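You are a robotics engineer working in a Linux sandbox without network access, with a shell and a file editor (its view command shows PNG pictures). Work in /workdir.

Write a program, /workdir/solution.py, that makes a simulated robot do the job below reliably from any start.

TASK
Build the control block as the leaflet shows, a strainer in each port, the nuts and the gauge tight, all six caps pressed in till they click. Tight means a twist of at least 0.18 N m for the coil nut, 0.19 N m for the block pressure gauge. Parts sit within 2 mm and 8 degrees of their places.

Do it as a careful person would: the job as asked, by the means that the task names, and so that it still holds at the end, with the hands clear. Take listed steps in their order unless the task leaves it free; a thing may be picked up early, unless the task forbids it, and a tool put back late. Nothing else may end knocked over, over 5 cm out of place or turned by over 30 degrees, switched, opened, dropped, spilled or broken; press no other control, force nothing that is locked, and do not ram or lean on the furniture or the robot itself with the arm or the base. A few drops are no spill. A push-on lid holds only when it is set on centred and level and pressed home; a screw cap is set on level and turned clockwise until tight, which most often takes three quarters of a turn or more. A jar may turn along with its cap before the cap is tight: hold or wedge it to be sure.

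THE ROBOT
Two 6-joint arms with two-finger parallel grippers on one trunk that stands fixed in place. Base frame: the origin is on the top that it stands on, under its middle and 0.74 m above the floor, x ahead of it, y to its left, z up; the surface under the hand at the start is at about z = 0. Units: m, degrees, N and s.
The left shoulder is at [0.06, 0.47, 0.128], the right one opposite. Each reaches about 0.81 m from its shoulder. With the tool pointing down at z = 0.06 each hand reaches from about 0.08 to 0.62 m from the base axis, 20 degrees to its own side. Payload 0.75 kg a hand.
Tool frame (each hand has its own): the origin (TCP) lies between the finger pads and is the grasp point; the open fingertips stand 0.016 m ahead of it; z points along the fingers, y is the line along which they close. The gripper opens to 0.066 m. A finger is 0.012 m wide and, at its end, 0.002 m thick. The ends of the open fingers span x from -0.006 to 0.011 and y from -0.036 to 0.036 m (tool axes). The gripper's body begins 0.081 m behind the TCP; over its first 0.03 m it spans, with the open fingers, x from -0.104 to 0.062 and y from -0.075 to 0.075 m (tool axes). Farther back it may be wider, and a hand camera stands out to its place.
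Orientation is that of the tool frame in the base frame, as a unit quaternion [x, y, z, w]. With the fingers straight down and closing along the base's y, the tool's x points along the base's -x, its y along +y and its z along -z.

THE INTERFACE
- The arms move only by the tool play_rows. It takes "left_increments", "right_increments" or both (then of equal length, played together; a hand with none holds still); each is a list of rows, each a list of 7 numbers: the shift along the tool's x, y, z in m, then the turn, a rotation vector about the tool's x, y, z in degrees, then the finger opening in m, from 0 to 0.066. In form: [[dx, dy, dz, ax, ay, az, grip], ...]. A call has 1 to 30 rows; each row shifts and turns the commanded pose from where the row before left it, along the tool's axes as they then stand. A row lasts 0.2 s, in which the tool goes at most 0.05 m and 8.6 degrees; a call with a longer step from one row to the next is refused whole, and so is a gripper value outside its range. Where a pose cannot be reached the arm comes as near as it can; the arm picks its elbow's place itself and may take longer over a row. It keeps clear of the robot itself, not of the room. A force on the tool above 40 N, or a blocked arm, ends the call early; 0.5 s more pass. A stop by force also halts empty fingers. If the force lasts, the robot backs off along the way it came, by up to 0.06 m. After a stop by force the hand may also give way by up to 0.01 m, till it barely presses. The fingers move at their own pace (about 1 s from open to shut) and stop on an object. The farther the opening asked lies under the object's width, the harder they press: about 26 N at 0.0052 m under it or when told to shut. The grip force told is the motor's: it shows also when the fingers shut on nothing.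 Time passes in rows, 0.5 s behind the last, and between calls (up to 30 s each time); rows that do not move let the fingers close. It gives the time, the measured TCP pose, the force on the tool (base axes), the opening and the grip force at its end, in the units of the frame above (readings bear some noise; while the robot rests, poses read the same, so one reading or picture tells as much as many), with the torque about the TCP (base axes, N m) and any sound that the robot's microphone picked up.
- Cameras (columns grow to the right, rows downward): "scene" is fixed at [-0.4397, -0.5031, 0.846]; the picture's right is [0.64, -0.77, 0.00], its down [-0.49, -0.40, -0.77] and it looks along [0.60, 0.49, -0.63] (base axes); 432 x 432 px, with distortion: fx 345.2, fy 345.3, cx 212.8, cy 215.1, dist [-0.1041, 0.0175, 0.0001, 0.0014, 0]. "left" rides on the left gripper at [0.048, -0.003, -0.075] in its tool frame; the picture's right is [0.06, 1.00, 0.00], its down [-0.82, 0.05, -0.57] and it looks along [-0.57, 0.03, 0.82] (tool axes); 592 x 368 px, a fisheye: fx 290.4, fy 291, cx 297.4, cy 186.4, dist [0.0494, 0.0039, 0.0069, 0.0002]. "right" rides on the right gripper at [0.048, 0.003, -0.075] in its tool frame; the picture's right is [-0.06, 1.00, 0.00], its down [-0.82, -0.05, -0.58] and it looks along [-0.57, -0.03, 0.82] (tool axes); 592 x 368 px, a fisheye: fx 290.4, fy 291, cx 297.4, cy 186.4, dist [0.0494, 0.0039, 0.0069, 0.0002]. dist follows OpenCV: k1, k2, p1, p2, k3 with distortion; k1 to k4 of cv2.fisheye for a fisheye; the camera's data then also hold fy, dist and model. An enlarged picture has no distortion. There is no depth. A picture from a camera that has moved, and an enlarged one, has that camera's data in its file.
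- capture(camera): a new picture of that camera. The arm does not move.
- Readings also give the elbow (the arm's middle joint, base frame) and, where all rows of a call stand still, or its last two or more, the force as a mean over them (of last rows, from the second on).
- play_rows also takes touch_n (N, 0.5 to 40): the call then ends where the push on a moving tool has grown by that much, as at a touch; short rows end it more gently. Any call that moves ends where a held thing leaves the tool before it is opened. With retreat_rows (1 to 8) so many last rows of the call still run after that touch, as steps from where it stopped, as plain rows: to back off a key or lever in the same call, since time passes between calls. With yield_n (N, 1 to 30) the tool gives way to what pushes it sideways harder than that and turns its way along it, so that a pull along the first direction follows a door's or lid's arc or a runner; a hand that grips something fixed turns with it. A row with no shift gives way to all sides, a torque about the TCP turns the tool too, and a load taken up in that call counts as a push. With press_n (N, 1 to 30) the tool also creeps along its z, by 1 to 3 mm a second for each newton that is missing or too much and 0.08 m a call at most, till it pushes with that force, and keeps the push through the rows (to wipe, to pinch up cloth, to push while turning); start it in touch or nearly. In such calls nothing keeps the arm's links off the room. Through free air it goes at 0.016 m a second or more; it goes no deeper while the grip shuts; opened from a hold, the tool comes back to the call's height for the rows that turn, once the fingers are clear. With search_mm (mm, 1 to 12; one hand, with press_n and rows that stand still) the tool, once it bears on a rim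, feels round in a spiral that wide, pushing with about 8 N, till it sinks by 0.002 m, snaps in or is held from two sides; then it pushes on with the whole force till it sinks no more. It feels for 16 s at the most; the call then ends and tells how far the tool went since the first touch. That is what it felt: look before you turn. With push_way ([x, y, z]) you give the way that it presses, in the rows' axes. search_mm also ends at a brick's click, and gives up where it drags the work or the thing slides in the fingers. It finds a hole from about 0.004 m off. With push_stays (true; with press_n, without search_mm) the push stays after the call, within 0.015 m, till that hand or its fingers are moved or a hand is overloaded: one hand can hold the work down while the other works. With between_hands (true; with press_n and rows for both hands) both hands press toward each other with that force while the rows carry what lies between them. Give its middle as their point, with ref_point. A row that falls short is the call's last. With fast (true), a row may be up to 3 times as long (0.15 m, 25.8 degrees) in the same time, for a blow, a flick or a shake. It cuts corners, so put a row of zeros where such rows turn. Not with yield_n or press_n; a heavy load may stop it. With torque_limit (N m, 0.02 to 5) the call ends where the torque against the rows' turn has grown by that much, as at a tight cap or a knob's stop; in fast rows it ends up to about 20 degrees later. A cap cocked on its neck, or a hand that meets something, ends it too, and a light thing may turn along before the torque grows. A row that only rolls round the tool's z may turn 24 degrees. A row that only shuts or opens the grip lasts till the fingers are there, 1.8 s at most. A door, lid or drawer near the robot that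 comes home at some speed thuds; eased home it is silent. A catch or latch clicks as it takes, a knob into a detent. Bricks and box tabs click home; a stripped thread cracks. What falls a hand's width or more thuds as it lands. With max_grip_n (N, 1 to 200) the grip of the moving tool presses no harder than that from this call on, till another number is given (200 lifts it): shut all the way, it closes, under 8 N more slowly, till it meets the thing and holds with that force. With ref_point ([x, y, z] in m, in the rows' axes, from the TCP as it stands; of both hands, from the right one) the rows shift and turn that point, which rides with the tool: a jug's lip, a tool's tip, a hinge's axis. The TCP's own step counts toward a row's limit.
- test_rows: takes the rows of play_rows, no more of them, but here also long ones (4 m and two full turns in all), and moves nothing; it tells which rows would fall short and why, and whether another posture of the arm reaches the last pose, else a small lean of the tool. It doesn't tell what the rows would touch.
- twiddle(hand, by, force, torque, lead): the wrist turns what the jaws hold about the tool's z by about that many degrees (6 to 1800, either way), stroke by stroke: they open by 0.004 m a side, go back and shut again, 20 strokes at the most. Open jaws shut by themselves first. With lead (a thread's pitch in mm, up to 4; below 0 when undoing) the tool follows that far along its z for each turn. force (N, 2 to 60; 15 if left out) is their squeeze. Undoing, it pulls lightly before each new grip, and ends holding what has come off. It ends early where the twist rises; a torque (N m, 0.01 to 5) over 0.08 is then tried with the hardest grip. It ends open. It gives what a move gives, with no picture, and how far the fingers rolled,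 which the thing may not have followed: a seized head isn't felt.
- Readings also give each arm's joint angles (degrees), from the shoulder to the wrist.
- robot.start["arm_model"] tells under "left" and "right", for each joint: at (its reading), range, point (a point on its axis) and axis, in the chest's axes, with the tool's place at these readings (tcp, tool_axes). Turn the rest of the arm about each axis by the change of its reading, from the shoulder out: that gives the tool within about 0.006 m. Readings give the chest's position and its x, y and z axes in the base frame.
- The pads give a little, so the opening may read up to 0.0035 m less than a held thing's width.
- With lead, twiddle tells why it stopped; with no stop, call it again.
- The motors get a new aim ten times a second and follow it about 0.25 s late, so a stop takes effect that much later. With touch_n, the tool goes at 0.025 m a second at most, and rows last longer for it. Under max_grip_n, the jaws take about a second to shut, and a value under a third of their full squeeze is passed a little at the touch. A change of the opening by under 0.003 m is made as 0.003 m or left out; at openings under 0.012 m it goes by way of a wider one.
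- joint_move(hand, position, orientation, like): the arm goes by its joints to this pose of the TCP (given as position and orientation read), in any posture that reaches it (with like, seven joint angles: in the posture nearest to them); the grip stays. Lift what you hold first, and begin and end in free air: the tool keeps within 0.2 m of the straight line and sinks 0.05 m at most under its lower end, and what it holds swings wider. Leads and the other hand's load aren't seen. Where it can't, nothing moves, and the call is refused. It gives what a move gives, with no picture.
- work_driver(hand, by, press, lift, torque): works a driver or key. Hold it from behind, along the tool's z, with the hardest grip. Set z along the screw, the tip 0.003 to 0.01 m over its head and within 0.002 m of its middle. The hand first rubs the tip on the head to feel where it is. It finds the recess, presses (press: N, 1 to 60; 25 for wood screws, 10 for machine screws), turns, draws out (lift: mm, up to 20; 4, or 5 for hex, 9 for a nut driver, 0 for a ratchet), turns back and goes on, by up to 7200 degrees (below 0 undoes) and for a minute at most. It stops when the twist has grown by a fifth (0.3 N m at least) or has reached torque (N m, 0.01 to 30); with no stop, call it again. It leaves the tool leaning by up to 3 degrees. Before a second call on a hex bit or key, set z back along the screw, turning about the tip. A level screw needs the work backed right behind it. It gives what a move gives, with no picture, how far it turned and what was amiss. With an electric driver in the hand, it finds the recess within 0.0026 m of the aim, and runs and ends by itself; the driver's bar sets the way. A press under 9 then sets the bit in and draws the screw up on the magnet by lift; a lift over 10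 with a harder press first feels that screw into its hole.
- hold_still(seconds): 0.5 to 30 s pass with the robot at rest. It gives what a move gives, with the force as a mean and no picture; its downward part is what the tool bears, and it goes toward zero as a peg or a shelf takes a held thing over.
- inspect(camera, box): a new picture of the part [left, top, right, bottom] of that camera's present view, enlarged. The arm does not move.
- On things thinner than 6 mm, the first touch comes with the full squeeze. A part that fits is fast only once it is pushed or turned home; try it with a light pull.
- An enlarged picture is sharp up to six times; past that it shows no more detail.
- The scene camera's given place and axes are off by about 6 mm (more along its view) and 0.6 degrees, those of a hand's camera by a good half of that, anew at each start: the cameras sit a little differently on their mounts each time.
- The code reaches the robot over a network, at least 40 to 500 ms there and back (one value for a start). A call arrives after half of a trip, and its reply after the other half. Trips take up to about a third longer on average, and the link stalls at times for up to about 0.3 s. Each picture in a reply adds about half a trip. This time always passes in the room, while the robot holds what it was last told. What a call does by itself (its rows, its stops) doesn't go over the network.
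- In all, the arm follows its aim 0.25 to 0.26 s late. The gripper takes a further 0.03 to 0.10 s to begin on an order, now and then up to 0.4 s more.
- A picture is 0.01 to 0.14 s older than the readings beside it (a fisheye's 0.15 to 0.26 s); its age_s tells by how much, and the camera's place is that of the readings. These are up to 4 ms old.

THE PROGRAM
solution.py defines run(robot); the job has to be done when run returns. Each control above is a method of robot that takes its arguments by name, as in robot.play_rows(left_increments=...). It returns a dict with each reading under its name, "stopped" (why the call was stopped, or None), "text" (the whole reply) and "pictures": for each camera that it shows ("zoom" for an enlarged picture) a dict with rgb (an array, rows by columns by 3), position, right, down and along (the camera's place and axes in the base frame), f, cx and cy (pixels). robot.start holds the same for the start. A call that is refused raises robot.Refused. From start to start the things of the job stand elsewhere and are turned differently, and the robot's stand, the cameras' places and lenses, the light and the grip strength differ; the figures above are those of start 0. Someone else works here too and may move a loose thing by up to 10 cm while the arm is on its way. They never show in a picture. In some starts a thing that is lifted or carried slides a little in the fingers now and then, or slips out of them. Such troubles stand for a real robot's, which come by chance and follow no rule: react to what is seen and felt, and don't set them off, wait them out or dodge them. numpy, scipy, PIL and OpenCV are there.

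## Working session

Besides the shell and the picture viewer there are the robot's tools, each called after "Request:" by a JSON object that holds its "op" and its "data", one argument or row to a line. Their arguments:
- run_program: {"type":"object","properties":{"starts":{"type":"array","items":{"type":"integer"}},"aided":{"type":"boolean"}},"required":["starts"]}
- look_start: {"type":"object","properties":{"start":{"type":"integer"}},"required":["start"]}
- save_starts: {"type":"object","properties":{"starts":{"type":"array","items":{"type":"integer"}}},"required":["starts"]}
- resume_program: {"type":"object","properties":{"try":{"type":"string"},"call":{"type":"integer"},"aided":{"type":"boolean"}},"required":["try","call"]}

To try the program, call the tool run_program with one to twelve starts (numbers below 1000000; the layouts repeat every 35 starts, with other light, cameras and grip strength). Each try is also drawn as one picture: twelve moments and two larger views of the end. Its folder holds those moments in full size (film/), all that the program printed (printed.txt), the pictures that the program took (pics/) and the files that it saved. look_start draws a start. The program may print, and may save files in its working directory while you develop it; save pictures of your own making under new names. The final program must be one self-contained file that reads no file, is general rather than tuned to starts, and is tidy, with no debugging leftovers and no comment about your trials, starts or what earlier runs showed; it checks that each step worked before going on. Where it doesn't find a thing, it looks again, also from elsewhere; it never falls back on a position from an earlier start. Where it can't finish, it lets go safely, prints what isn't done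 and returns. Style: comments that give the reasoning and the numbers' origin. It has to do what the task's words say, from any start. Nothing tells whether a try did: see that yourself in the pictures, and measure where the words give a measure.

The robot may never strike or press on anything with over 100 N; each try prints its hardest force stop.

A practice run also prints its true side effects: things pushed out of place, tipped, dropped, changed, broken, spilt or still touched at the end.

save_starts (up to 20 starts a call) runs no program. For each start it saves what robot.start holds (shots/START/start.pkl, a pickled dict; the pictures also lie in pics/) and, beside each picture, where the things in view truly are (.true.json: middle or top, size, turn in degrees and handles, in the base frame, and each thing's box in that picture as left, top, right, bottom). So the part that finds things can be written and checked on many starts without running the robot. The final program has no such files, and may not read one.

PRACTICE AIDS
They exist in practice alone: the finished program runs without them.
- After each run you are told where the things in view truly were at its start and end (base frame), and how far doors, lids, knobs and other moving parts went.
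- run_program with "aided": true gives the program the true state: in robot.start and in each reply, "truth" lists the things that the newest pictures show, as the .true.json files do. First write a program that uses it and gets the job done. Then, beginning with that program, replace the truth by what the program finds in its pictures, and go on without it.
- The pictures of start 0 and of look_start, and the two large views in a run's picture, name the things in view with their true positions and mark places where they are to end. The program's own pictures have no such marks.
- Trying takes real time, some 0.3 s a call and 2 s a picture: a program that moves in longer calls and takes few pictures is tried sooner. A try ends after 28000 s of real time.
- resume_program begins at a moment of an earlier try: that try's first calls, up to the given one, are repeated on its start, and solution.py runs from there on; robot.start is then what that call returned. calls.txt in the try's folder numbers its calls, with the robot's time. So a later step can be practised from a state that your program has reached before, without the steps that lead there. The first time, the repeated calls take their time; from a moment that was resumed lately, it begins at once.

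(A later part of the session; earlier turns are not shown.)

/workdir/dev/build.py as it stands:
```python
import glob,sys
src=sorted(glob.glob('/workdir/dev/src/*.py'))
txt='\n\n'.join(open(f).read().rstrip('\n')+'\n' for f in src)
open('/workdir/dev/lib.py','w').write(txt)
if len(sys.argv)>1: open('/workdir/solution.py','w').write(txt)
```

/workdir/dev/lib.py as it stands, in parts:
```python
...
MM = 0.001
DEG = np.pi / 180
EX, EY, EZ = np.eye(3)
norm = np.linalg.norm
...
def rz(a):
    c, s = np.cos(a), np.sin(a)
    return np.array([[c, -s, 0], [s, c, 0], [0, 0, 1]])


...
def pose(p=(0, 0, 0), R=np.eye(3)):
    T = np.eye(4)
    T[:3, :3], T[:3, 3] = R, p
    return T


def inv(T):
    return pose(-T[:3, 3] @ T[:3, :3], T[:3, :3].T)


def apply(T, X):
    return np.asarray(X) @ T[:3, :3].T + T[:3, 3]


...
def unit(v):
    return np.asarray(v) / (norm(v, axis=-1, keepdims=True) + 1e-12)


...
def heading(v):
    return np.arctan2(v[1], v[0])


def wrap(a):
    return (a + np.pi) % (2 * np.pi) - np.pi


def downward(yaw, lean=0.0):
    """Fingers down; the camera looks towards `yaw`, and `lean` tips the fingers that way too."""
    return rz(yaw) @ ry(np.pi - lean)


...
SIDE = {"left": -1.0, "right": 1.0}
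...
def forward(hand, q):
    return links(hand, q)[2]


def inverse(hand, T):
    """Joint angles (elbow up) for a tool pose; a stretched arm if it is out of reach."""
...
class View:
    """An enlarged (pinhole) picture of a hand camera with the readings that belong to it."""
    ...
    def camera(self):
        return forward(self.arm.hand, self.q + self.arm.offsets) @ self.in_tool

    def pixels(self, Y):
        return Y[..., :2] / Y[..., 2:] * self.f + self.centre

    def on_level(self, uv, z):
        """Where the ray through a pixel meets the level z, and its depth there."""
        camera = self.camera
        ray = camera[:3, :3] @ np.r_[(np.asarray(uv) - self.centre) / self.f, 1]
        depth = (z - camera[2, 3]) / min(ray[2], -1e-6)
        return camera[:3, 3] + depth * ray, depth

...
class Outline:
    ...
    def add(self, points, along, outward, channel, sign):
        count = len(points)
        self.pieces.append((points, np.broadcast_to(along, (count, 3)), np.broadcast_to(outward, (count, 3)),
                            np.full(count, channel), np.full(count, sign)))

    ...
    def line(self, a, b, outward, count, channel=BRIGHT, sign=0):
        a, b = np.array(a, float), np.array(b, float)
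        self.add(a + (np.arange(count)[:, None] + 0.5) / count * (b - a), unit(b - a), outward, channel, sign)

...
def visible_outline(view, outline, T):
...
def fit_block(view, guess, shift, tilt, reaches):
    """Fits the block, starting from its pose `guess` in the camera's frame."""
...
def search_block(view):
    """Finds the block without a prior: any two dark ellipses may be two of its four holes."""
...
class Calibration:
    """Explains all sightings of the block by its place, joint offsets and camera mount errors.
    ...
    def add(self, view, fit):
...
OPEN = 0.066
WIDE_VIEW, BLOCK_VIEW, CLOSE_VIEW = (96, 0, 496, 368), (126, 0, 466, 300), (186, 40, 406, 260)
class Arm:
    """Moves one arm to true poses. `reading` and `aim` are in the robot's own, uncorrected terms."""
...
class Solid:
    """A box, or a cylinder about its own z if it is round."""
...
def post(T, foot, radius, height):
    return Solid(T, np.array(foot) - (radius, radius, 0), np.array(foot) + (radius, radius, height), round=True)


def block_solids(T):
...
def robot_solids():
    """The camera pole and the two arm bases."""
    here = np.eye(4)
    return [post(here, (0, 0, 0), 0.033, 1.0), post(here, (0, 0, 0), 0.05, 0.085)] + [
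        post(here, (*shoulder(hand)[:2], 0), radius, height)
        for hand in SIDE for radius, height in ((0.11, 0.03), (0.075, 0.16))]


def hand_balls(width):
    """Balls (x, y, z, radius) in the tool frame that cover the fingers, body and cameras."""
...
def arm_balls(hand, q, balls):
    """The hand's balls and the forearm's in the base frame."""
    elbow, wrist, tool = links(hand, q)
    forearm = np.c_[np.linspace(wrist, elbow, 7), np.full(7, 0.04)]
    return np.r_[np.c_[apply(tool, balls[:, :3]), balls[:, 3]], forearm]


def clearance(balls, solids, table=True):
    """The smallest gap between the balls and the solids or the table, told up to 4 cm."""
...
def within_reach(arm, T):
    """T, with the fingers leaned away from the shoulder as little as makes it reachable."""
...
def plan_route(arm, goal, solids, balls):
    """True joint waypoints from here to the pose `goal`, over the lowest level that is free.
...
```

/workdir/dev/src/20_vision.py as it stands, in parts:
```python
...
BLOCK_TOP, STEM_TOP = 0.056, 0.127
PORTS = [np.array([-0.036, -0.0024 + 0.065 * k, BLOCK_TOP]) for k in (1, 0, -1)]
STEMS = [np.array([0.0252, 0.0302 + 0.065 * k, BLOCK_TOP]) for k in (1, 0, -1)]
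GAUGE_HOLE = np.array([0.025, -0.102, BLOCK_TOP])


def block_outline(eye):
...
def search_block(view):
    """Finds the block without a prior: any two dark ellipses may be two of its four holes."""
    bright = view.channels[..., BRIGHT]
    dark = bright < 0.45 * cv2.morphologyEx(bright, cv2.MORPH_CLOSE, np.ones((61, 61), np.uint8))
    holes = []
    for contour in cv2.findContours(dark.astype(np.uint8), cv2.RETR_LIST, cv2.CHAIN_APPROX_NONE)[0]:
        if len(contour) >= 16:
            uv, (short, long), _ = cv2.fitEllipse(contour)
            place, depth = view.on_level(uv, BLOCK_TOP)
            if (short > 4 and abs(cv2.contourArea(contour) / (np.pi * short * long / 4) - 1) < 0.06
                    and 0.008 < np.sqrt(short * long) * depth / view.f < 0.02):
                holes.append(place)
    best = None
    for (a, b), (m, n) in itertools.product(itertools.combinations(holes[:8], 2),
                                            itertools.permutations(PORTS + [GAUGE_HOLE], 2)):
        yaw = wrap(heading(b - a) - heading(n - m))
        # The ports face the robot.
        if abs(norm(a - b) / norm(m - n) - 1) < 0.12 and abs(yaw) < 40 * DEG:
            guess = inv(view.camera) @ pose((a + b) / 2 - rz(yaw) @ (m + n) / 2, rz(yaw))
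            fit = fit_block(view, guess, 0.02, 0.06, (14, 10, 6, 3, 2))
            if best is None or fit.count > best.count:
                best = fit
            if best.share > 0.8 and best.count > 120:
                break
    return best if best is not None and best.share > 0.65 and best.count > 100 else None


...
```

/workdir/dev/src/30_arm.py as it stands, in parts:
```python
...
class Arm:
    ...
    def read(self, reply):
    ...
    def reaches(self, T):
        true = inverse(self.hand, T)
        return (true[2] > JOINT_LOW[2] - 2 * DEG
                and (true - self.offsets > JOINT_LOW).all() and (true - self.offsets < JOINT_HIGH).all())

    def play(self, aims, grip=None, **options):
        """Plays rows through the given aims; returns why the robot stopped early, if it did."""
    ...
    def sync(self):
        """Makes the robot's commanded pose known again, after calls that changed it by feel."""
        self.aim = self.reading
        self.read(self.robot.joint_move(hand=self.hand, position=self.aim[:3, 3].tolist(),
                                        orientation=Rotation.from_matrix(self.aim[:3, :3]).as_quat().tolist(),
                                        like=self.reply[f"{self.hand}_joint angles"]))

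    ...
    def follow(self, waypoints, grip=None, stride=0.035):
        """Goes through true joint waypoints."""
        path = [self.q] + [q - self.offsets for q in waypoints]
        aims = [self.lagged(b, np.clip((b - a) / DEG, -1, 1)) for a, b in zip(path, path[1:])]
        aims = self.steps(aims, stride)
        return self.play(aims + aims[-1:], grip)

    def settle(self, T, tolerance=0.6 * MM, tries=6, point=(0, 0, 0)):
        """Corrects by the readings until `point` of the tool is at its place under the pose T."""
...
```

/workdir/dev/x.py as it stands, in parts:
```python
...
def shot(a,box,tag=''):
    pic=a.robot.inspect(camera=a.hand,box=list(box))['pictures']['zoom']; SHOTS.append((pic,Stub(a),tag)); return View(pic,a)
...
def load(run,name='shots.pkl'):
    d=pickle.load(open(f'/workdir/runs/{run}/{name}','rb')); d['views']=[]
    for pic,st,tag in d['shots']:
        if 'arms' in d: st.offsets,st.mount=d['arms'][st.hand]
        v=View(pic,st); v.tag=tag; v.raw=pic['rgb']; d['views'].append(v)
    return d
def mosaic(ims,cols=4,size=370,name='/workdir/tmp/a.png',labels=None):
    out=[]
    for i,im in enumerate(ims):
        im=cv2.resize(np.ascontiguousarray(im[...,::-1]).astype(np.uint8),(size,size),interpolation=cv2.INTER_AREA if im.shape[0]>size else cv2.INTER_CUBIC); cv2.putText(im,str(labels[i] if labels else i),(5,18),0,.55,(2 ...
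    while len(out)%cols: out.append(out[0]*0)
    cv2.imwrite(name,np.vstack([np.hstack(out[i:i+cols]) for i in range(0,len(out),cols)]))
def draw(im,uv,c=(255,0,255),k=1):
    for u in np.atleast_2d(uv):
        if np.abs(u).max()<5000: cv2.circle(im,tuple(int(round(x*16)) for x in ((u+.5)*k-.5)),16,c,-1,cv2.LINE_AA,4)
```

Request:
{"op": "run_program", "data": {
  "starts": [2],
  "aided": true
}}

```text
start 2: the program crashed; ended at 7 s after 5 calls; force stops 0; side effects: none; picture: runs/010_start2/film.png
truly, at the start (base frame, m): coil spacer middle [0.081, 0.049, 0.005], turned 117.0 degrees; valve coil middle [0.352, 0.28, 0.022], turned -152.0 degrees; port strainer middle [0.413, 0.119, 0.011], turned -99.0 degrees; coil spacer middle [0.216, 0.096, 0.005], turned 148.0 degrees; valve coil middle [0.252, 0.368, 0.022], turned 60.0 degrees; port strainer middle [0.138, 0.073, 0.011], turned 159.0 degrees; coil spacer middle [0.27, 0.535, 0.005], turned 59.0 degrees; valve coil middle [0.433, 0.523, 0.022], turned 19.0 degrees; port strainer middle [0.447, -0.064, 0.011], turned -7.0 degrees; coil nut middle [0.238, 0.189, 0.007], turned -116.0 degrees; terminal cap middle [0.422, 0.059, 0.01], turned -38.0 degrees; block port cap middle [0.401, -0.089, 0.012], turned -136.0 degrees; coil nut middle [0.264, 0.305, 0.007], turned 172.0 degrees; terminal cap middle [0.225, -0.119, 0.01], turned 1.0 degrees; block port cap middle [0.113, -0.241, 0.012], turned -104.0 degrees; coil nut middle [0.127, 0.279, 0.007], turned 157.0 degrees
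truly, at the end (base frame, m): coil spacer middle [0.081, 0.049, 0.005], turned 117.0 degrees; valve coil middle [0.352, 0.28, 0.022], turned -152.0 degrees; port strainer middle [0.413, 0.119, 0.011], turned -99.0 degrees; coil spacer middle [0.216, 0.096, 0.005], turned 148.0 degrees; valve coil middle [0.252, 0.368, 0.022], turned 60.0 degrees; port strainer middle [0.138, 0.073, 0.011], turned 159.0 degrees; coil spacer middle [0.27, 0.535, 0.005], turned 59.0 degrees; valve coil middle [0.433, 0.523, 0.022], turned 19.0 degrees; port strainer middle [0.447, -0.064, 0.011], turned -7.0 degrees; coil nut middle [0.238, 0.189, 0.007], turned -116.0 degrees; terminal cap middle [0.422, 0.059, 0.01], turned -38.0 degrees; block port cap middle [0.401, -0.089, 0.012], turned -136.0 degrees; coil nut middle [0.264, 0.305, 0.007], turned 172.0 degrees; terminal cap middle [0.225, -0.119, 0.01], turned 1.0 degrees; block port cap middle [0.113, -0.241, 0.012], turned -104.0 degrees; coil nut middle [0.127, 0.279, 0.007], turned 157.0 degrees
sync [-0.55 -0.22  2.49  0.    0.34  0.  ] 0.8 time_s: 0.8|left_position: [0.3916, 0.3702, 0.2649]|left_orientation: [0.0, 1.0, 0.004, -0.013]|left_wrist_force: [-0.1, -0.5, 4.3]|left_wrist_torque:
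sync [-0.41  0.1   0.59 -0.    0.11 -0.  ] 1.7 
Traceback (most recent call last):
  File "solution.py", line 19, in run
    go(a,within_reach(a,aimed((.32,.05*s,.056),-60*s,0,.28))); v=shot(a,BLOCK_VIEW,'c'); cal.add(v,search_block(v)); solids+=block_solids(cal.block)
                                                                                         ~~~~~~~^^^^^^^^^^^^^^^^^^^
  File "/workdir/dev/lib.py", line 388, in add
    doubt = np.linalg.inv(fit.information + np.eye(6)) + self.NOISE
                          ^^^^^^^^^^^^^^^
AttributeError: 'NoneType' object has no attribute 'information'
```

```bash
cd /workdir; ls runs/010_start2/pics; cat runs/010_start2/calls.txt | cut -c1-200; cat runs/010_start2/pics/*zoom.json; wc -l dev/lib.py
```

```text
000_left.json
000_left.png
000_right.json
000_right.png
000_scene.json
000_scene.png
006_zoom.json
006_zoom.png
1 0.8 s joint_move
2 1.7 s joint_move
3 2.9 s play_rows
4 6.2 s play_rows
5 6.3 s inspect
{"position": [0.2753, 0.124, 0.3159], "right": [0.8325, 0.554, -0.0007], "down": [0.4618, -0.6932, 0.5534], "along": [0.3061, -0.461, -0.8329], "f": 396.9, "cx": 298.8, "cy": 367.7, "age_s": 0.233}648 dev/lib.py
```

View /workdir/runs/010_start2/pics/005_zoom.png

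```text
The path /workdir/runs/010_start2/pics/005_zoom.png does not exist. Please provide a valid path.
```

View /workdir/runs/010_start2/pics/006_zoom.png

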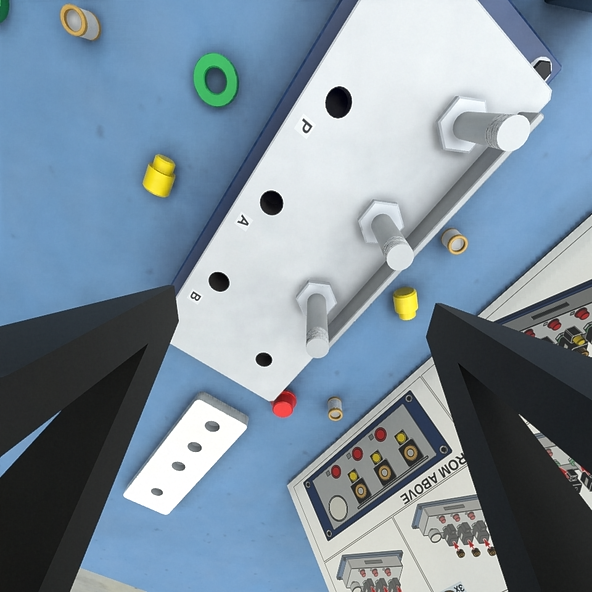

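```bash
cd /workdir; cat >> dev/x.py <<'E'
def nominal(h):
    s=-SIDE[h]; j=json.load(open(f'/workdir/shots/2/pics/000_{h}.json')); d=pickle.load(open('/workdir/shots/2/start.pkl','rb'))
    return inv(pose(d[h+'_position'],Rotation.from_quat(d[h+'_orientation']).as_matrix()))@pose(j['position'],np.stack([j['right'],j['down'],j['along']],1))
def from_file(path,h,width=.066,cal=None):
    j=json.load(open(path+'.json')); j['rgb']=cv2.imread(path+'.png')[...,::-1].copy()
    class A: pass
    a=A(); a.hand=h; a.offsets,a.mount=cal or (np.zeros(6),np.eye(4)); a.mount_doubt=.005; a.width=width
    a.reading=pose(j['position'],np.stack([j['right'],j['down'],j['along']],1))@inv(nominal(h)); a.q=inverse(h,a.reading); v=View(j,a); v.raw=j['rgb']; return v
E
python3 - <<'E'
import sys; sys.path.insert(0,'dev')
from x import *
v=from_file('runs/010_start2/pics/006_zoom','left')
G=inv(v.camera)@pose((.323,.069,0))
f=fit_block(v,G,.02,.06,(14,10,6,3,2)); print(f.count,f.share,search_block(v))
im=v.raw.copy(); im[v.hidden>0]//=2; im[v.hidden>0]+=np.array([60,0,0],np.uint8); draw(im,visible_outline(v,block_outline,f.T)[1]); mosaic([im],1,592)
bright=v.channels[...,0]
dark = bright < 0.45 * cv2.morphologyEx(bright, cv2.MORPH_CLOSE, np.ones((61, 61), np.uint8))
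for contour in cv2.findContours(dark.astype(np.uint8), cv2.RETR_LIST, cv2.CHAIN_APPROX_NONE)[0]:
    if len(contour)>=16:
        uv,(s,l),_=cv2.fitEllipse(contour); p,d=v.on_level(uv,.056)
        if abs(cv2.contourArea(contour)/(np.pi*s*l/4)-1)<.06: print(np.array(uv),s,l,p*1000,np.sqrt(s*l)*d/v.f)
E
```

```text
312 0.9454545454545454 NoneTraceback (most recent call last):
  File "<stdin>", line 12, in <module>
ZeroDivisionError: float division by zero
```

View /workdir/tmp/a.png

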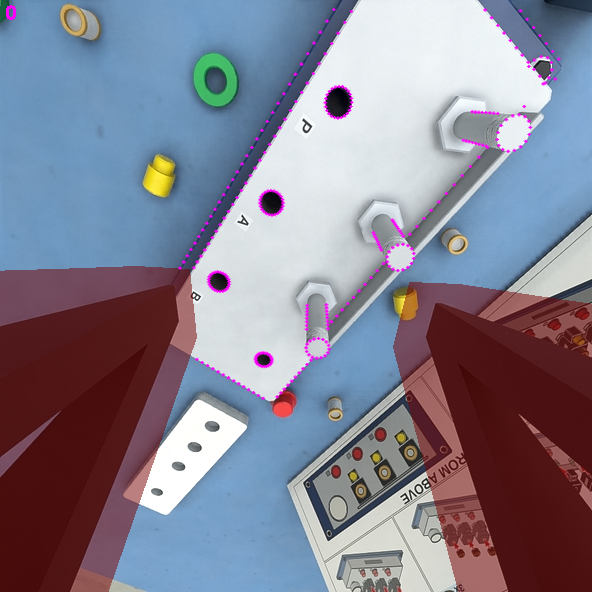

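```bash
cd /workdir; python3 - <<'E'
s=open('dev/src/20_vision.py').read()
a=s.index('    best = None\n    for (a, b), (m, n)'); b=s.index('    return best if best is not None and best.share')
s=s[:a]+'''    guesses = []
    for (a, b), (m, n) in itertools.product(itertools.combinations(holes, 2), itertools.permutations(HOLES, 2)):
        yaw = wrap(heading(b - a) - heading(n - m))
        if abs(norm(a - b) / norm(m - n) - 1) < 0.12 and abs(yaw) < 40 * DEG:  # the ports face the robot
            T = pose((a + b) / 2 - rz(yaw) @ (m + n) / 2, rz(yaw))
            gaps = norm(apply(T, HOLES)[:, None] - holes, axis=2).min(1)
            guesses.append((np.minimum(gaps, 0.02).sum(), T))
    best = None
    for _, T in sorted(guesses, key=lambda guess: guess[0])[:12]:
        fit = fit_block(view, inv(view.camera) @ T, 0.02, 0.06, (14, 10, 6, 3, 2))
        if best is None or fit.count > best.count:
            best = fit
        if best.share > 0.8 and best.count > 120:
            break
'''+s[b:]
s=s.replace('''GAUGE_HOLE = np.array([0.025, -0.102, BLOCK_TOP])
''','''GAUGE_HOLE = np.array([0.025, -0.102, BLOCK_TOP])
HOLES = np.array(PORTS + [GAUGE_HOLE])
''')
open('dev/src/20_vision.py','w').write(s)
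E
python3 dev/build.py; python3 - <<'E'
import sys; sys.path.insert(0,'dev')
from x import *
v=from_file('runs/010_start2/pics/006_zoom','left'); f=search_block(v); print(f and (f.count,f.share))
E
```

```text
(312, 0.9454545454545454)
```

Request:
{"op": "run_program", "data": {
  "starts": [2],
  "aided": true
}}

```text
start 2: the program crashed; ended at 129 s after 87 calls; force stops 0; side effects: none; picture: runs/011_start2/film.png
truly, at the start (base frame, m): coil spacer middle [0.081, 0.049, 0.005], turned 117.0 degrees; valve coil middle [0.352, 0.28, 0.022], turned -152.0 degrees; port strainer middle [0.413, 0.119, 0.011], turned -99.0 degrees; coil spacer middle [0.216, 0.096, 0.005], turned 148.0 degrees; valve coil middle [0.252, 0.368, 0.022], turned 60.0 degrees; port strainer middle [0.138, 0.073, 0.011], turned 159.0 degrees; coil spacer middle [0.27, 0.535, 0.005], turned 59.0 degrees; valve coil middle [0.433, 0.523, 0.022], turned 19.0 degrees; port strainer middle [0.447, -0.064, 0.011], turned -7.0 degrees; coil nut middle [0.238, 0.189, 0.007], turned -116.0 degrees; terminal cap middle [0.422, 0.059, 0.01], turned -38.0 degrees; block port cap middle [0.401, -0.089, 0.012], turned -136.0 degrees; coil nut middle [0.264, 0.305, 0.007], turned 172.0 degrees; terminal cap middle [0.225, -0.119, 0.01], turned 1.0 degrees; block port cap middle [0.113, -0.241, 0.012], turned -104.0 degrees; coil nut middle [0.127, 0.279, 0.007], turned 157.0 degrees
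truly, at the end (base frame, m): coil spacer middle [0.081, 0.049, 0.005], turned 117.0 degrees; valve coil middle [0.352, 0.28, 0.022], turned -152.0 degrees; port strainer middle [0.413, 0.119, 0.011], turned -99.0 degrees; coil spacer middle [0.216, 0.096, 0.005], turned 148.0 degrees; valve coil middle [0.252, 0.368, 0.022], turned 60.0 degrees; port strainer middle [0.138, 0.073, 0.011], turned 159.0 degrees; coil spacer middle [0.27, 0.535, 0.005], turned 59.0 degrees; valve coil middle [0.433, 0.523, 0.022], turned 19.0 degrees; port strainer middle [0.447, -0.064, 0.011], turned -7.0 degrees; coil nut middle [0.238, 0.189, 0.007], turned -116.0 degrees; terminal cap middle [0.422, 0.059, 0.01], turned -38.0 degrees; block port cap middle [0.401, -0.089, 0.012], turned -136.0 degrees; coil nut middle [0.264, 0.305, 0.007], turned 172.0 degrees; terminal cap middle [0.225, -0.119, 0.01], turned 1.0 degrees; block port cap middle [0.113, -0.241, 0.012], turned -104.0 degrees; coil nut middle [0.127, 0.279, 0.007], turned 157.0 degrees
sync [-0.55 -0.22  2.49  0.    0.34  0.  ] 0.8 time_s: 0.8|left_position: [0.3916, 0.3702, 0.2649]|left_orientation: [0.0, 1.0, 0.004, -0.013]|left_wrist_force: [-0.1, -0.5, 4.3]|left_wrist_torque:
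sync [-0.41  0.1   0.59 -0.    0.11 -0.  ] 1.7 
l 303 0.94 2.2/0.11; l 261 0.98 3.1/0.31; l 185 0.84 1.0/0.21; l 206 0.93 1.6/0.52; l 239 0.87 0.7/0.06; l 278 0.89 0.6/0.30; l 247 0.88 1.5/0.31; l 233 0.91 0.5/0.54; l 249 0.92 0.4/0.12; 
settle [4.81 4.84 2.7  0.19 0.67 0.78 3.07 1.52 1.72] [-0.51  1.64 -1.78] [-0.27 -1.63 -0.99 -0.16 -0.16 -0.39  0.2   0.07  0.1   0.05  0.24  0.31]
settle [2.34 1.17 0.96 0.93 0.16 0.72 0.52 0.98 0.86] [-0.85  0.16  0.2 ] [-0.34 -1.81 -0.94 -0.1  -0.11 -0.47  0.34 -0.34  0.1   0.21  0.22  0.08]
settle [2.22 1.51 0.47 0.18 0.57 2.01 1.02 1.35 0.48] [ 0.03  0.48 -0.31] [-0.41 -1.74 -1.37 -0.05 -0.05 -0.47  0.33 -0.17 -0.18  0.14  0.25  0.14]
r 305 0.97 7.0/2.66; r 243 0.93 3.1/0.26; r 221 0.98 0.7/0.15; r 210 0.94 1.6/0.31; r 233 0.96 0.3/0.05; r 280 0.90 1.1/0.04; r 275 0.88 0.4/0.11; r 249 0.90 0.6/0.13; r 252 0.95 1.4/0.48; 
settle [ 8.92  9.6  10.41 10.84 11.06 11.07 11.23 12.53  2.84] [1.17 2.59 3.83] [-0.24 -0.9  -2.8   0.06  0.05 -0.3   0.27  1.51  0.4   0.09  1.75  0.48]
settle [71.32 70.63 72.17 71.2  73.39 73.43 73.11 74.62 74.82] [33.31 66.99 62.16] [-0.45 -0.9  -5.2   0.05  0.05 -0.31  0.27  3.91  0.4   0.16  4.15  0.48]
Traceback (most recent call last):
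  File "solution.py", line 29, in run
    T=pose(apply(cal.block,P+EZ*.07),downward(yaw*s*DEG)); go(a,T); e=[norm((T[:3,3]-a.tool[:3,3])[:2])]
                                                           ~~^^^^^
  File "solution.py", line 12, in go
    s=a.follow(plan_route(a,T,solids+extra,hand_balls(a.grip)))
               ~~~~~~~~~~^^^^^^^^^^^^^^^^^^^^^^^^^^^^^^^^^^^^^
  File "/workdir/dev/lib.py", line 651, in plan_route
    raise Setback("no free way for the arm")
lib.Setback: no free way for the arm
```

```bash
cd /workdir; cat >> dev/x.py <<'E'
import os,traceback
def aimed(point,yaw,lean,d,ang=18):
    R=downward(yaw*DEG,lean*DEG); return pose(np.array(point)-R@[.048-d*np.sin(ang*DEG),0,-.075+d*np.cos(ang*DEG)],R)
class X:
    def __init__(s,robot):
        s.robot=robot; s.start=int(os.getcwd().split('start')[-1]); s.L,s.R=s.arms=[Arm(robot,h) for h in ('left','right')]; s.cal=cal=Calibration(s.arms)
        for a in s.arms: a.sync()
        s.solids=robot_solids()+[Solid(np.eye(4),(.485,-.3,0),(.6,.3,.3))]; s.extra=[]
        f=f'/workdir/tmp/cal_{s.start}.pkl'
        if os.path.exists(f):
            cal.x,cal.sightings,cal.block,A=pickle.load(open(f,'rb')); s.solids+=block_solids(cal.block)
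            for a,(o,m) in zip(s.arms,A): a.offsets,a.mount=o,m; s.park(a)
        else:
            s.park(s.R)
            for a in s.arms:
                k=-SIDE[a.hand]
                if cal.block is None:
                    s.go(a,within_reach(a,aimed((.32,.05*k,.056),-60*k,0,.28))); v=shot(a,BLOCK_VIEW,'c'); cal.add(v,search_block(v)); s.solids+=block_solids(cal.block)
                for y,yaw,lean,d in ((.03,-60,0,.27),(.05,0,0,.22),(.06,80,0,.22),(.07,30,25,.22),(.08,-60,-25,.22),(0,-60,25,.25),(.06,-150,20,.23),(.06,-200,0,.21),(.04,-90,0,.19)):
                    try: s.go(a,within_reach(a,aimed(apply(cal.block,(0,y*k,.056)),yaw*k,lean,d)))
                    except Setback as e: continue
                    v=shot(a,BLOCK_VIEW,'c'); f2=search_block(v) or fit_block(v,inv(v.camera)@cal.block,.005,.02,(14,10,6,3,2)); cal.add(v,f2)
                s.park(a)
            pickle.dump((cal.x,cal.sightings,cal.block,[(a.offsets,a.mount) for a in s.arms]),open(f,'wb'))
            print(cal.x[:4]*1000,[(x[:6]/DEG,x[6:9]*1000) for x in cal.x[4:].reshape(-1,12)]); print(np.sqrt(np.diag(cal.doubt))*1000)
        for a in s.arms: a.mount_doubt=.0015
    def go(s,a,T,grip=None,extra=None):
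        r=a.follow(plan_route(a,T,s.solids+(s.extra if extra is None else extra),hand_balls(a.grip if grip is None else grip)),grip)
        if r: print('STOP',r)
    def park(s,a): s.go(a,pose((.3,-.47*SIDE[a.hand],.3),downward(0)))
    def save(s,**k): save(arms={a.hand:(a.offsets,a.mount) for a in s.arms},block=s.cal.block,**k)
def guarded(body):
    def run(robot):
        t0=time.time(); x=X(robot); x.log=[]
        try: body(x)
        except Exception: print(traceback.format_exc()[-700:])
        x.save(log=x.log); print('real %.0f'%(time.time()-t0))
    return run
E
cat > solution.py <<'E'
import sys; sys.path.insert(0,'/workdir/dev')
from x import *
@guarded
def run(x):
    L,R=x.arms; truth=json.load(open('/workdir/shots/2/pics/000_scene.true.json'))['things']
    x.extra=[post(np.eye(4),(*t['centre'][:2],0),.035 if 'coil' in t['name'][-4:] else .015,2*t['centre'][2]) for t in truth]+[post(np.eye(4),(.2,-.185,0),.035,.06),Solid(np.eye(4),(.32,-.36,0),(.41,-.1,.025))]
    a=L; T=pose(apply(x.cal.block,PORTS[1]+EZ*.07),downward(-50*DEG)); x.go(a,T)
    def rec(tag): x.log.append((tag,inverse(a.hand,a.aim),a.q.copy(),a.reply['time_s'],a.force))
    rec('go')
    for i in range(6): a.play([a.aim]); rec('zero')
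    for i in range(3): a.read(x.robot.hold_still(seconds=3)); rec('hold')
    for i in range(3): a.play([a.aim]*15); rec('zero15')
    for j in range(6):
        for d in (1,1,1,1,-1,-1,-1,-1,-1,-1,1,1):
            q=inverse(a.hand,a.aim); q[j]+=d*(.4 if j==1 else .2)*DEG; a.play([forward(a.hand,q)]*3); rec('j%d'%j)
    def closeups(a,t,views):
        for yaw,lean,d in views:
            T=aimed(t['centre'],yaw,lean,d,22)
            try:
                assert a.reaches(T) and clearance(arm_balls(a.hand,inverse(a.hand,T),hand_balls(OPEN)),x.solids+x.extra)>.006
                x.go(a,T); a.settle(T,.003,2); shot(a,(216,40,376,200),t['name'])
            except (Setback,AssertionError) as e: print('skip',t['name'],yaw,lean,e)
    closeups(L,truth[6],((20,0,.125),(20,35,.145)))
    closeups(L,truth[7],((19,0,.17),(19,35,.18),(-71,35,.18),(109,35,.18),(60,20,.17)))
    closeups(L,truth[4],((60,35,.18),(-30,35,.18),(-120,35,.18)))
    closeups(L,truth[15],((-70,0,.125),(-70,35,.145)))
    closeups(L,truth[5],((-70,-15,.135),(-70,35,.145)))
    x.park(L)
    closeups(R,truth[13],((1,0,.14),(91,-15,.14),(91,30,.145),(181,20,.145)))
    closeups(R,truth[14],((80,0,.13),(80,35,.145),(160,35,.145)))
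    for yaw,lean in ((60,0),(60,35),(0,35)):
        T=aimed((.2,-.185,.02),yaw,lean,.2,22); x.go(R,T); shot(R,(196,20,396,220),'gauge')
    for y in (-.1,.1):
        x.go(R,within_reach(R,pose((.25,y-.1,.2),downward(y*5,20*DEG)))); shot(R,(0,0,592,368),'leaf')
    x.park(R)
E
```

```text
(no output)
```

Request:
{"op": "run_program", "data": {
  "starts": [2],
  "aided": true
}}

```text
start 2: the program ran to its end; ended at 302 s after 174 calls; force stops 0; side effects: none; picture: runs/012_start2/film.png
truly, at the start (base frame, m): coil spacer middle [0.081, 0.049, 0.005], turned 117.0 degrees; valve coil middle [0.352, 0.28, 0.022], turned -152.0 degrees; port strainer middle [0.413, 0.119, 0.011], turned -99.0 degrees; coil spacer middle [0.216, 0.096, 0.005], turned 148.0 degrees; valve coil middle [0.252, 0.368, 0.022], turned 60.0 degrees; port strainer middle [0.138, 0.073, 0.011], turned 159.0 degrees; coil spacer middle [0.27, 0.535, 0.005], turned 59.0 degrees; valve coil middle [0.433, 0.523, 0.022], turned 19.0 degrees; port strainer middle [0.447, -0.064, 0.011], turned -7.0 degrees; coil nut middle [0.238, 0.189, 0.007], turned -116.0 degrees; terminal cap middle [0.422, 0.059, 0.01], turned -38.0 degrees; block port cap middle [0.401, -0.089, 0.012], turned -136.0 degrees; coil nut middle [0.264, 0.305, 0.007], turned 172.0 degrees; terminal cap middle [0.225, -0.119, 0.01], turned 1.0 degrees; block port cap middle [0.113, -0.241, 0.012], turned -104.0 degrees; coil nut middle [0.127, 0.279, 0.007], turned 157.0 degrees
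truly, at the end (base frame, m): coil spacer middle [0.081, 0.049, 0.005], turned 117.0 degrees; valve coil middle [0.352, 0.28, 0.022], turned -152.0 degrees; port strainer middle [0.413, 0.119, 0.011], turned -99.0 degrees; coil spacer middle [0.216, 0.096, 0.005], turned 148.0 degrees; valve coil middle [0.252, 0.368, 0.022], turned 60.0 degrees; port strainer middle [0.138, 0.073, 0.011], turned 159.0 degrees; coil spacer middle [0.27, 0.535, 0.005], turned 59.0 degrees; valve coil middle [0.433, 0.523, 0.022], turned 19.0 degrees; port strainer middle [0.447, -0.064, 0.011], turned -7.0 degrees; coil nut middle [0.238, 0.189, 0.007], turned -116.0 degrees; terminal cap middle [0.422, 0.059, 0.01], turned -38.0 degrees; block port cap middle [0.401, -0.089, 0.012], turned -136.0 degrees; coil nut middle [0.264, 0.305, 0.007], turned 172.0 degrees; terminal cap middle [0.225, -0.119, 0.01], turned 1.0 degrees; block port cap middle [0.113, -0.241, 0.012], turned -104.0 degrees; coil nut middle [0.127, 0.279, 0.007], turned 157.0 degrees
[318.5   67.59   0.61  -4.83] [(array([ 0.05,  0.01, -0.35, -1.14, -0.31, -2.84]), array([ 2.03, -0.81, -1.5 ])), (array([ 0.4 ,  0.1 ,  0.06, -1.81,  0.91,  1.02]), array([ 1.97,  2.78, -4.44]))]
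[0.26 0.17 0.33 1.05 0.57 0.85 1.27 0.38 0.99 6.16 0.1  0.32 0.21 0.43 0.43 6.04 0.54 0.92 1.22 0.41 0.96 6.19 0.11 0.32 0.27 0.47 0.46 6.04]
skip coil spacer 20 35 
skip valve coil 109 35 
skip valve coil -30 35 
skip coil nut -70 35 
skip terminal cap 1 0 
skip terminal cap 91 30 
skip block port cap 80 35 
skip block port cap 160 35 
real 238
```

```bash
cd /workdir; python3 - <<'E'
import sys; sys.path.insert(0,'dev')
from x import *
d=load('012_start2'); log=d['log']; q0=log[0][1]; p0=forward('left',q0)[:3,3]
for i,(tag,aim,q,t,F) in enumerate(log):
    if tag[0]!='j': print(tag,'%.1f'%t,(q-aim)/DEG,((forward('left',q)[:3,3]-p0)*1000).round(1),F.round(0))
for j in range(6):
    E=[e for e in log if e[0]=='j%d'%j]; print('j',j,'aim',np.array([(e[1][j]-q0[j])/DEG for e in E])); print('     q ',np.array([(e[2][j]-q0[j])/DEG for e in E]),'others sd',np.std([e[2] for e in E],0)/DEG)
V=[v for v in d['views'] if v.tag!='c']; mosaic([v.raw for v in V],5,330,labels=['%d %s'%(i,v.tag) for i,v in enumerate(V)])
E
```

```text
go 88.8 [-0.09  0.28  0.56  0.13 -0.32 -0.01] [-0.9  1.2 -5.1] [ 0. -2.  3.]
zero 89.7 [-0.1   0.28  0.6   0.13 -0.36 -0.02] [-1.   1.2 -5.3] [ 0. -1.  4.]
zero 90.6 [-0.06  0.34  0.55  0.06 -0.27  0.03] [-1.   1.3 -5.5] [ 0. -1.  3.]
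zero 91.5 [-0.09  0.33  0.54  0.06 -0.26  0.  ] [-1.2  1.2 -5.4] [ 0. -1.  3.]
zero 92.4 [-0.08  0.32  0.59  0.06 -0.3   0.01] [-1.2  1.3 -5.6] [ 0. -1.  3.]
zero 93.3 [-0.1   0.32  0.63  0.06 -0.34 -0.01] [-1.3  1.3 -5.8] [ 0. -1.  3.]
zero 94.1 [-0.09  0.31  0.67  0.06 -0.37 -0.  ] [-1.3  1.4 -5.9] [ 0. -0.  3.]
hold 97.8 [-0.09  0.32  0.88  0.06 -0.58 -0.  ] [-1.4  1.6 -7. ] [-0. -0.  2.]
hold 101.5 [-0.1   0.4   0.84  0.09 -0.47 -0.02] [-1.5  1.8 -7.5] [-0.  0.  2.]
hold 105.2 [-0.05  0.5   0.74  0.02 -0.38  0.04] [-1.3  1.8 -7.8] [-0.  1.  2.]
zero15 108.8 [-0.05  0.49  0.82  0.02 -0.45  0.04] [-1.4  1.9 -8.1] [-1.  1.  1.]
zero15 112.5 [-0.03  0.5   0.87 -0.04 -0.41  0.08] [-1.6  2.2 -8.4] [-1.  1.  1.]
zero15 116.2 [-0.03  0.51  0.91 -0.04 -0.46  0.08] [-1.6  2.2 -8.7] [-1.  1.  1.]
j 0 aim [ 0.2  0.4  0.6  0.8  0.6  0.4  0.2  0.  -0.2 -0.4 -0.2  0. ]
     q  [-0.03  0.03  0.24  0.37  0.37  0.39  0.4   0.25  0.14 -0.05 -0.06 -0.09] others sd [0.19 0.04 0.07 0.05 0.19 0.05]
j 1 aim [ 0.4  0.8  1.2  1.6  1.2  0.8  0.4  0.  -0.4 -0.8 -0.4  0. ]
     q  [0.96 1.3  1.92 2.17 2.15 2.13 2.11 1.97 1.67 1.08 1.07 1.04] others sd [0.02 0.48 0.09 0.07 0.1  0.08]
j 2 aim [ 0.2  0.4  0.6  0.8  0.6  0.4  0.2 -0.  -0.2 -0.4 -0.2 -0. ]
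     q  [0.69 0.66 1.04 1.05 1.16 1.2  0.85 0.84 0.57 0.42 0.55 0.45] others sd [0.02 0.03 0.26 0.07 0.15 0.08]
j 3 aim [ 0.2  0.4  0.6  0.8  0.6  0.4  0.2 -0.  -0.2 -0.4 -0.2 -0. ]
     q  [ 0.17  0.17  0.59  0.59  0.59  0.59  0.56  0.28 -0.15 -0.15 -0.15 -0.15] others sd [0.01 0.03 0.07 0.32 0.2  0.04]
j 4 aim [ 0.2  0.4  0.6  0.8  0.6  0.4  0.2  0.  -0.2 -0.4 -0.2  0. ]
     q  [0.22 0.47 0.45 0.6  0.79 0.82 0.64 0.01 0.01 0.01 0.04 0.03] others sd [0.01 0.03 0.04 0.06 0.31 0.02]
j 5 aim [ 0.2  0.4  0.6  0.8  0.6  0.4  0.2 -0.  -0.2 -0.4 -0.2 -0. ]
     q  [ 0.18  0.31  0.31  0.53  0.53  0.56  0.56  0.3   0.3   0.19  0.2  -0.03] others sd [0.02 0.04 0.06 0.04 0.14 0.18]
```

View /workdir/tmp/a.png

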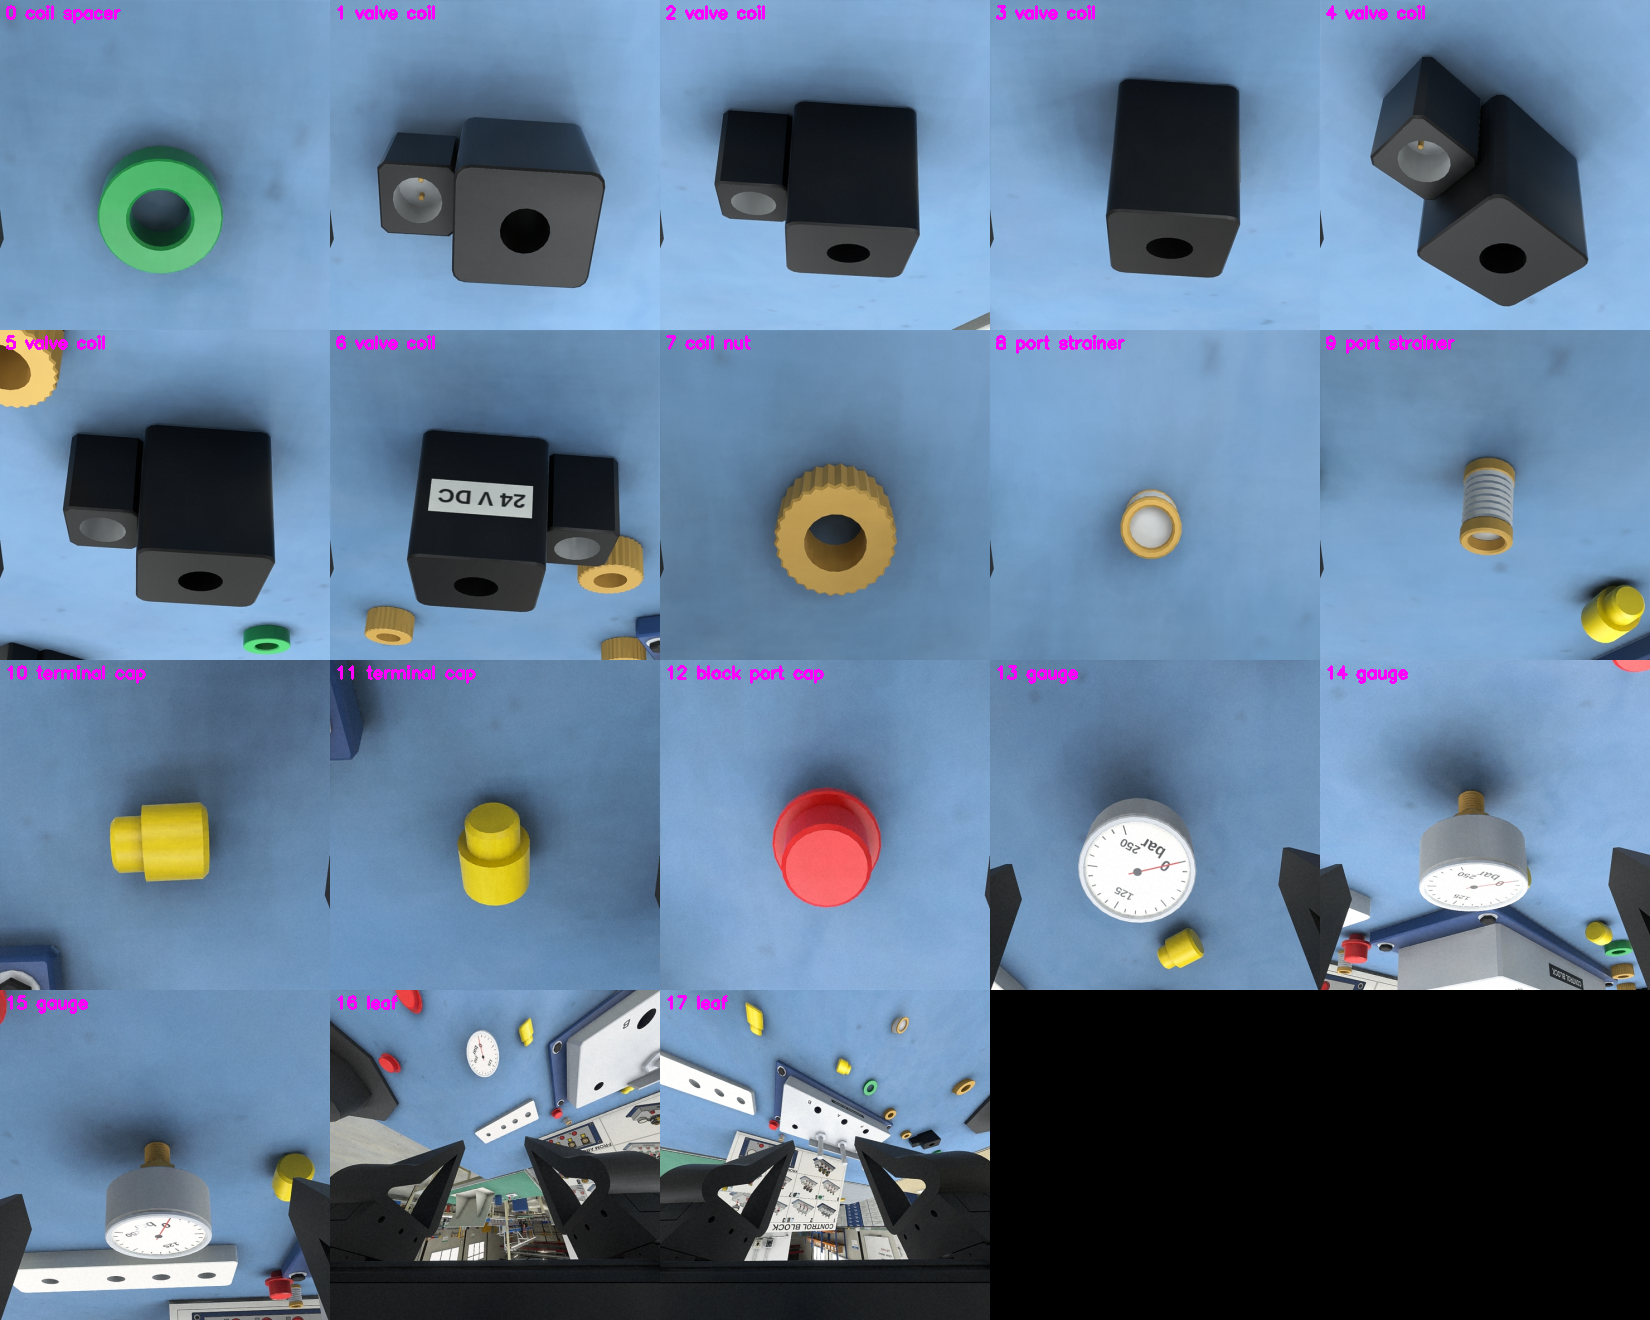

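```bash
cd /workdir; cat >> dev/x.py <<'E'
def rect(v,O,u,w,half,size=400,step=5):
    t=(np.arange(size)+.5-size/2)/size*2*half*MM; P=np.array(O)+t[None,:,None]*u-t[:,None,None]*w
    uv=v.pixels(apply(inv(v.camera),P.reshape(-1,3))).reshape(size,size,2).astype(np.float32)
    im=cv2.remap(v.raw,uv,None,cv2.INTER_CUBIC); im=(255*(im/255.)**.7).astype(np.uint8); g=im.copy()
    for k in range(-int(half/step),int(half/step)+1):
        p=int(round(size/2+k*step*size/2/half-.5)); c=(255,0,255) if k==0 else (255,255,255) if k%2==0 else (0,0,0)
        cv2.line(g,(p,0),(p,size),c,1); cv2.line(g,(0,p),(size,p),c,1)
    return cv2.addWeighted(im,.7,g,.3,0)
E
python3 - <<'E'
import sys; sys.path.insert(0,'dev')
from x import *
d=load('012_start2'); V=[v for v in d['views'] if v.tag!='c']
def side(v,O,half): u=unit(np.cross(np.array(O)-v.camera[:3,3],EZ)); return rect(v,O,u,EZ,half)
g=(V[13].on_level((264,372),.05)[0]); 
for z in (.04,.045,.05,.055): print(z,V[13].on_level((264,380),z)[0]*1000,V[14].on_level((276,408),z)[0]*1000,V[15].on_level((304,440),z)[0]*1000)
c=np.array([.433,.523,0]); R=rz(19*DEG)
ims=[side(V[9],(.138,.073,.010),20),rect(V[10],(.225,-.119,.0095),EX,EY,20),rect(V[0],(.27,.535,.009),EX,EY,20),rect(V[7],(.127,.279,.014),EX,EY,20),
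 rect(V[1],c+EZ*.044,R[:,0],R[:,1],40),rect(V[1],c+EZ*.030,R[:,0],R[:,1],40),rect(V[2],c+EZ*.02-R[:,0]*.018,-R[:,1],EZ,40),rect(V[12],(.113,-.241,.024),EX,EY,20)]
mosaic(ims,4,400)
E
```

```text
0.04 [ 205.15 -187.75   40.  ] [ 211.85 -177.12   40.  ] [ 221.43 -186.03   40.  ]
0.045 [ 203.6  -189.62   45.  ] [ 206.15 -185.62   45.  ] [ 210.44 -185.66   45.  ]
0.05 [ 202.05 -191.5    50.  ] [ 200.44 -194.12   50.  ] [ 199.45 -185.29   50.  ]
0.055 [ 200.51 -193.37   55.  ] [ 194.74 -202.62   55.  ] [ 188.46 -184.92   55.  ]
```

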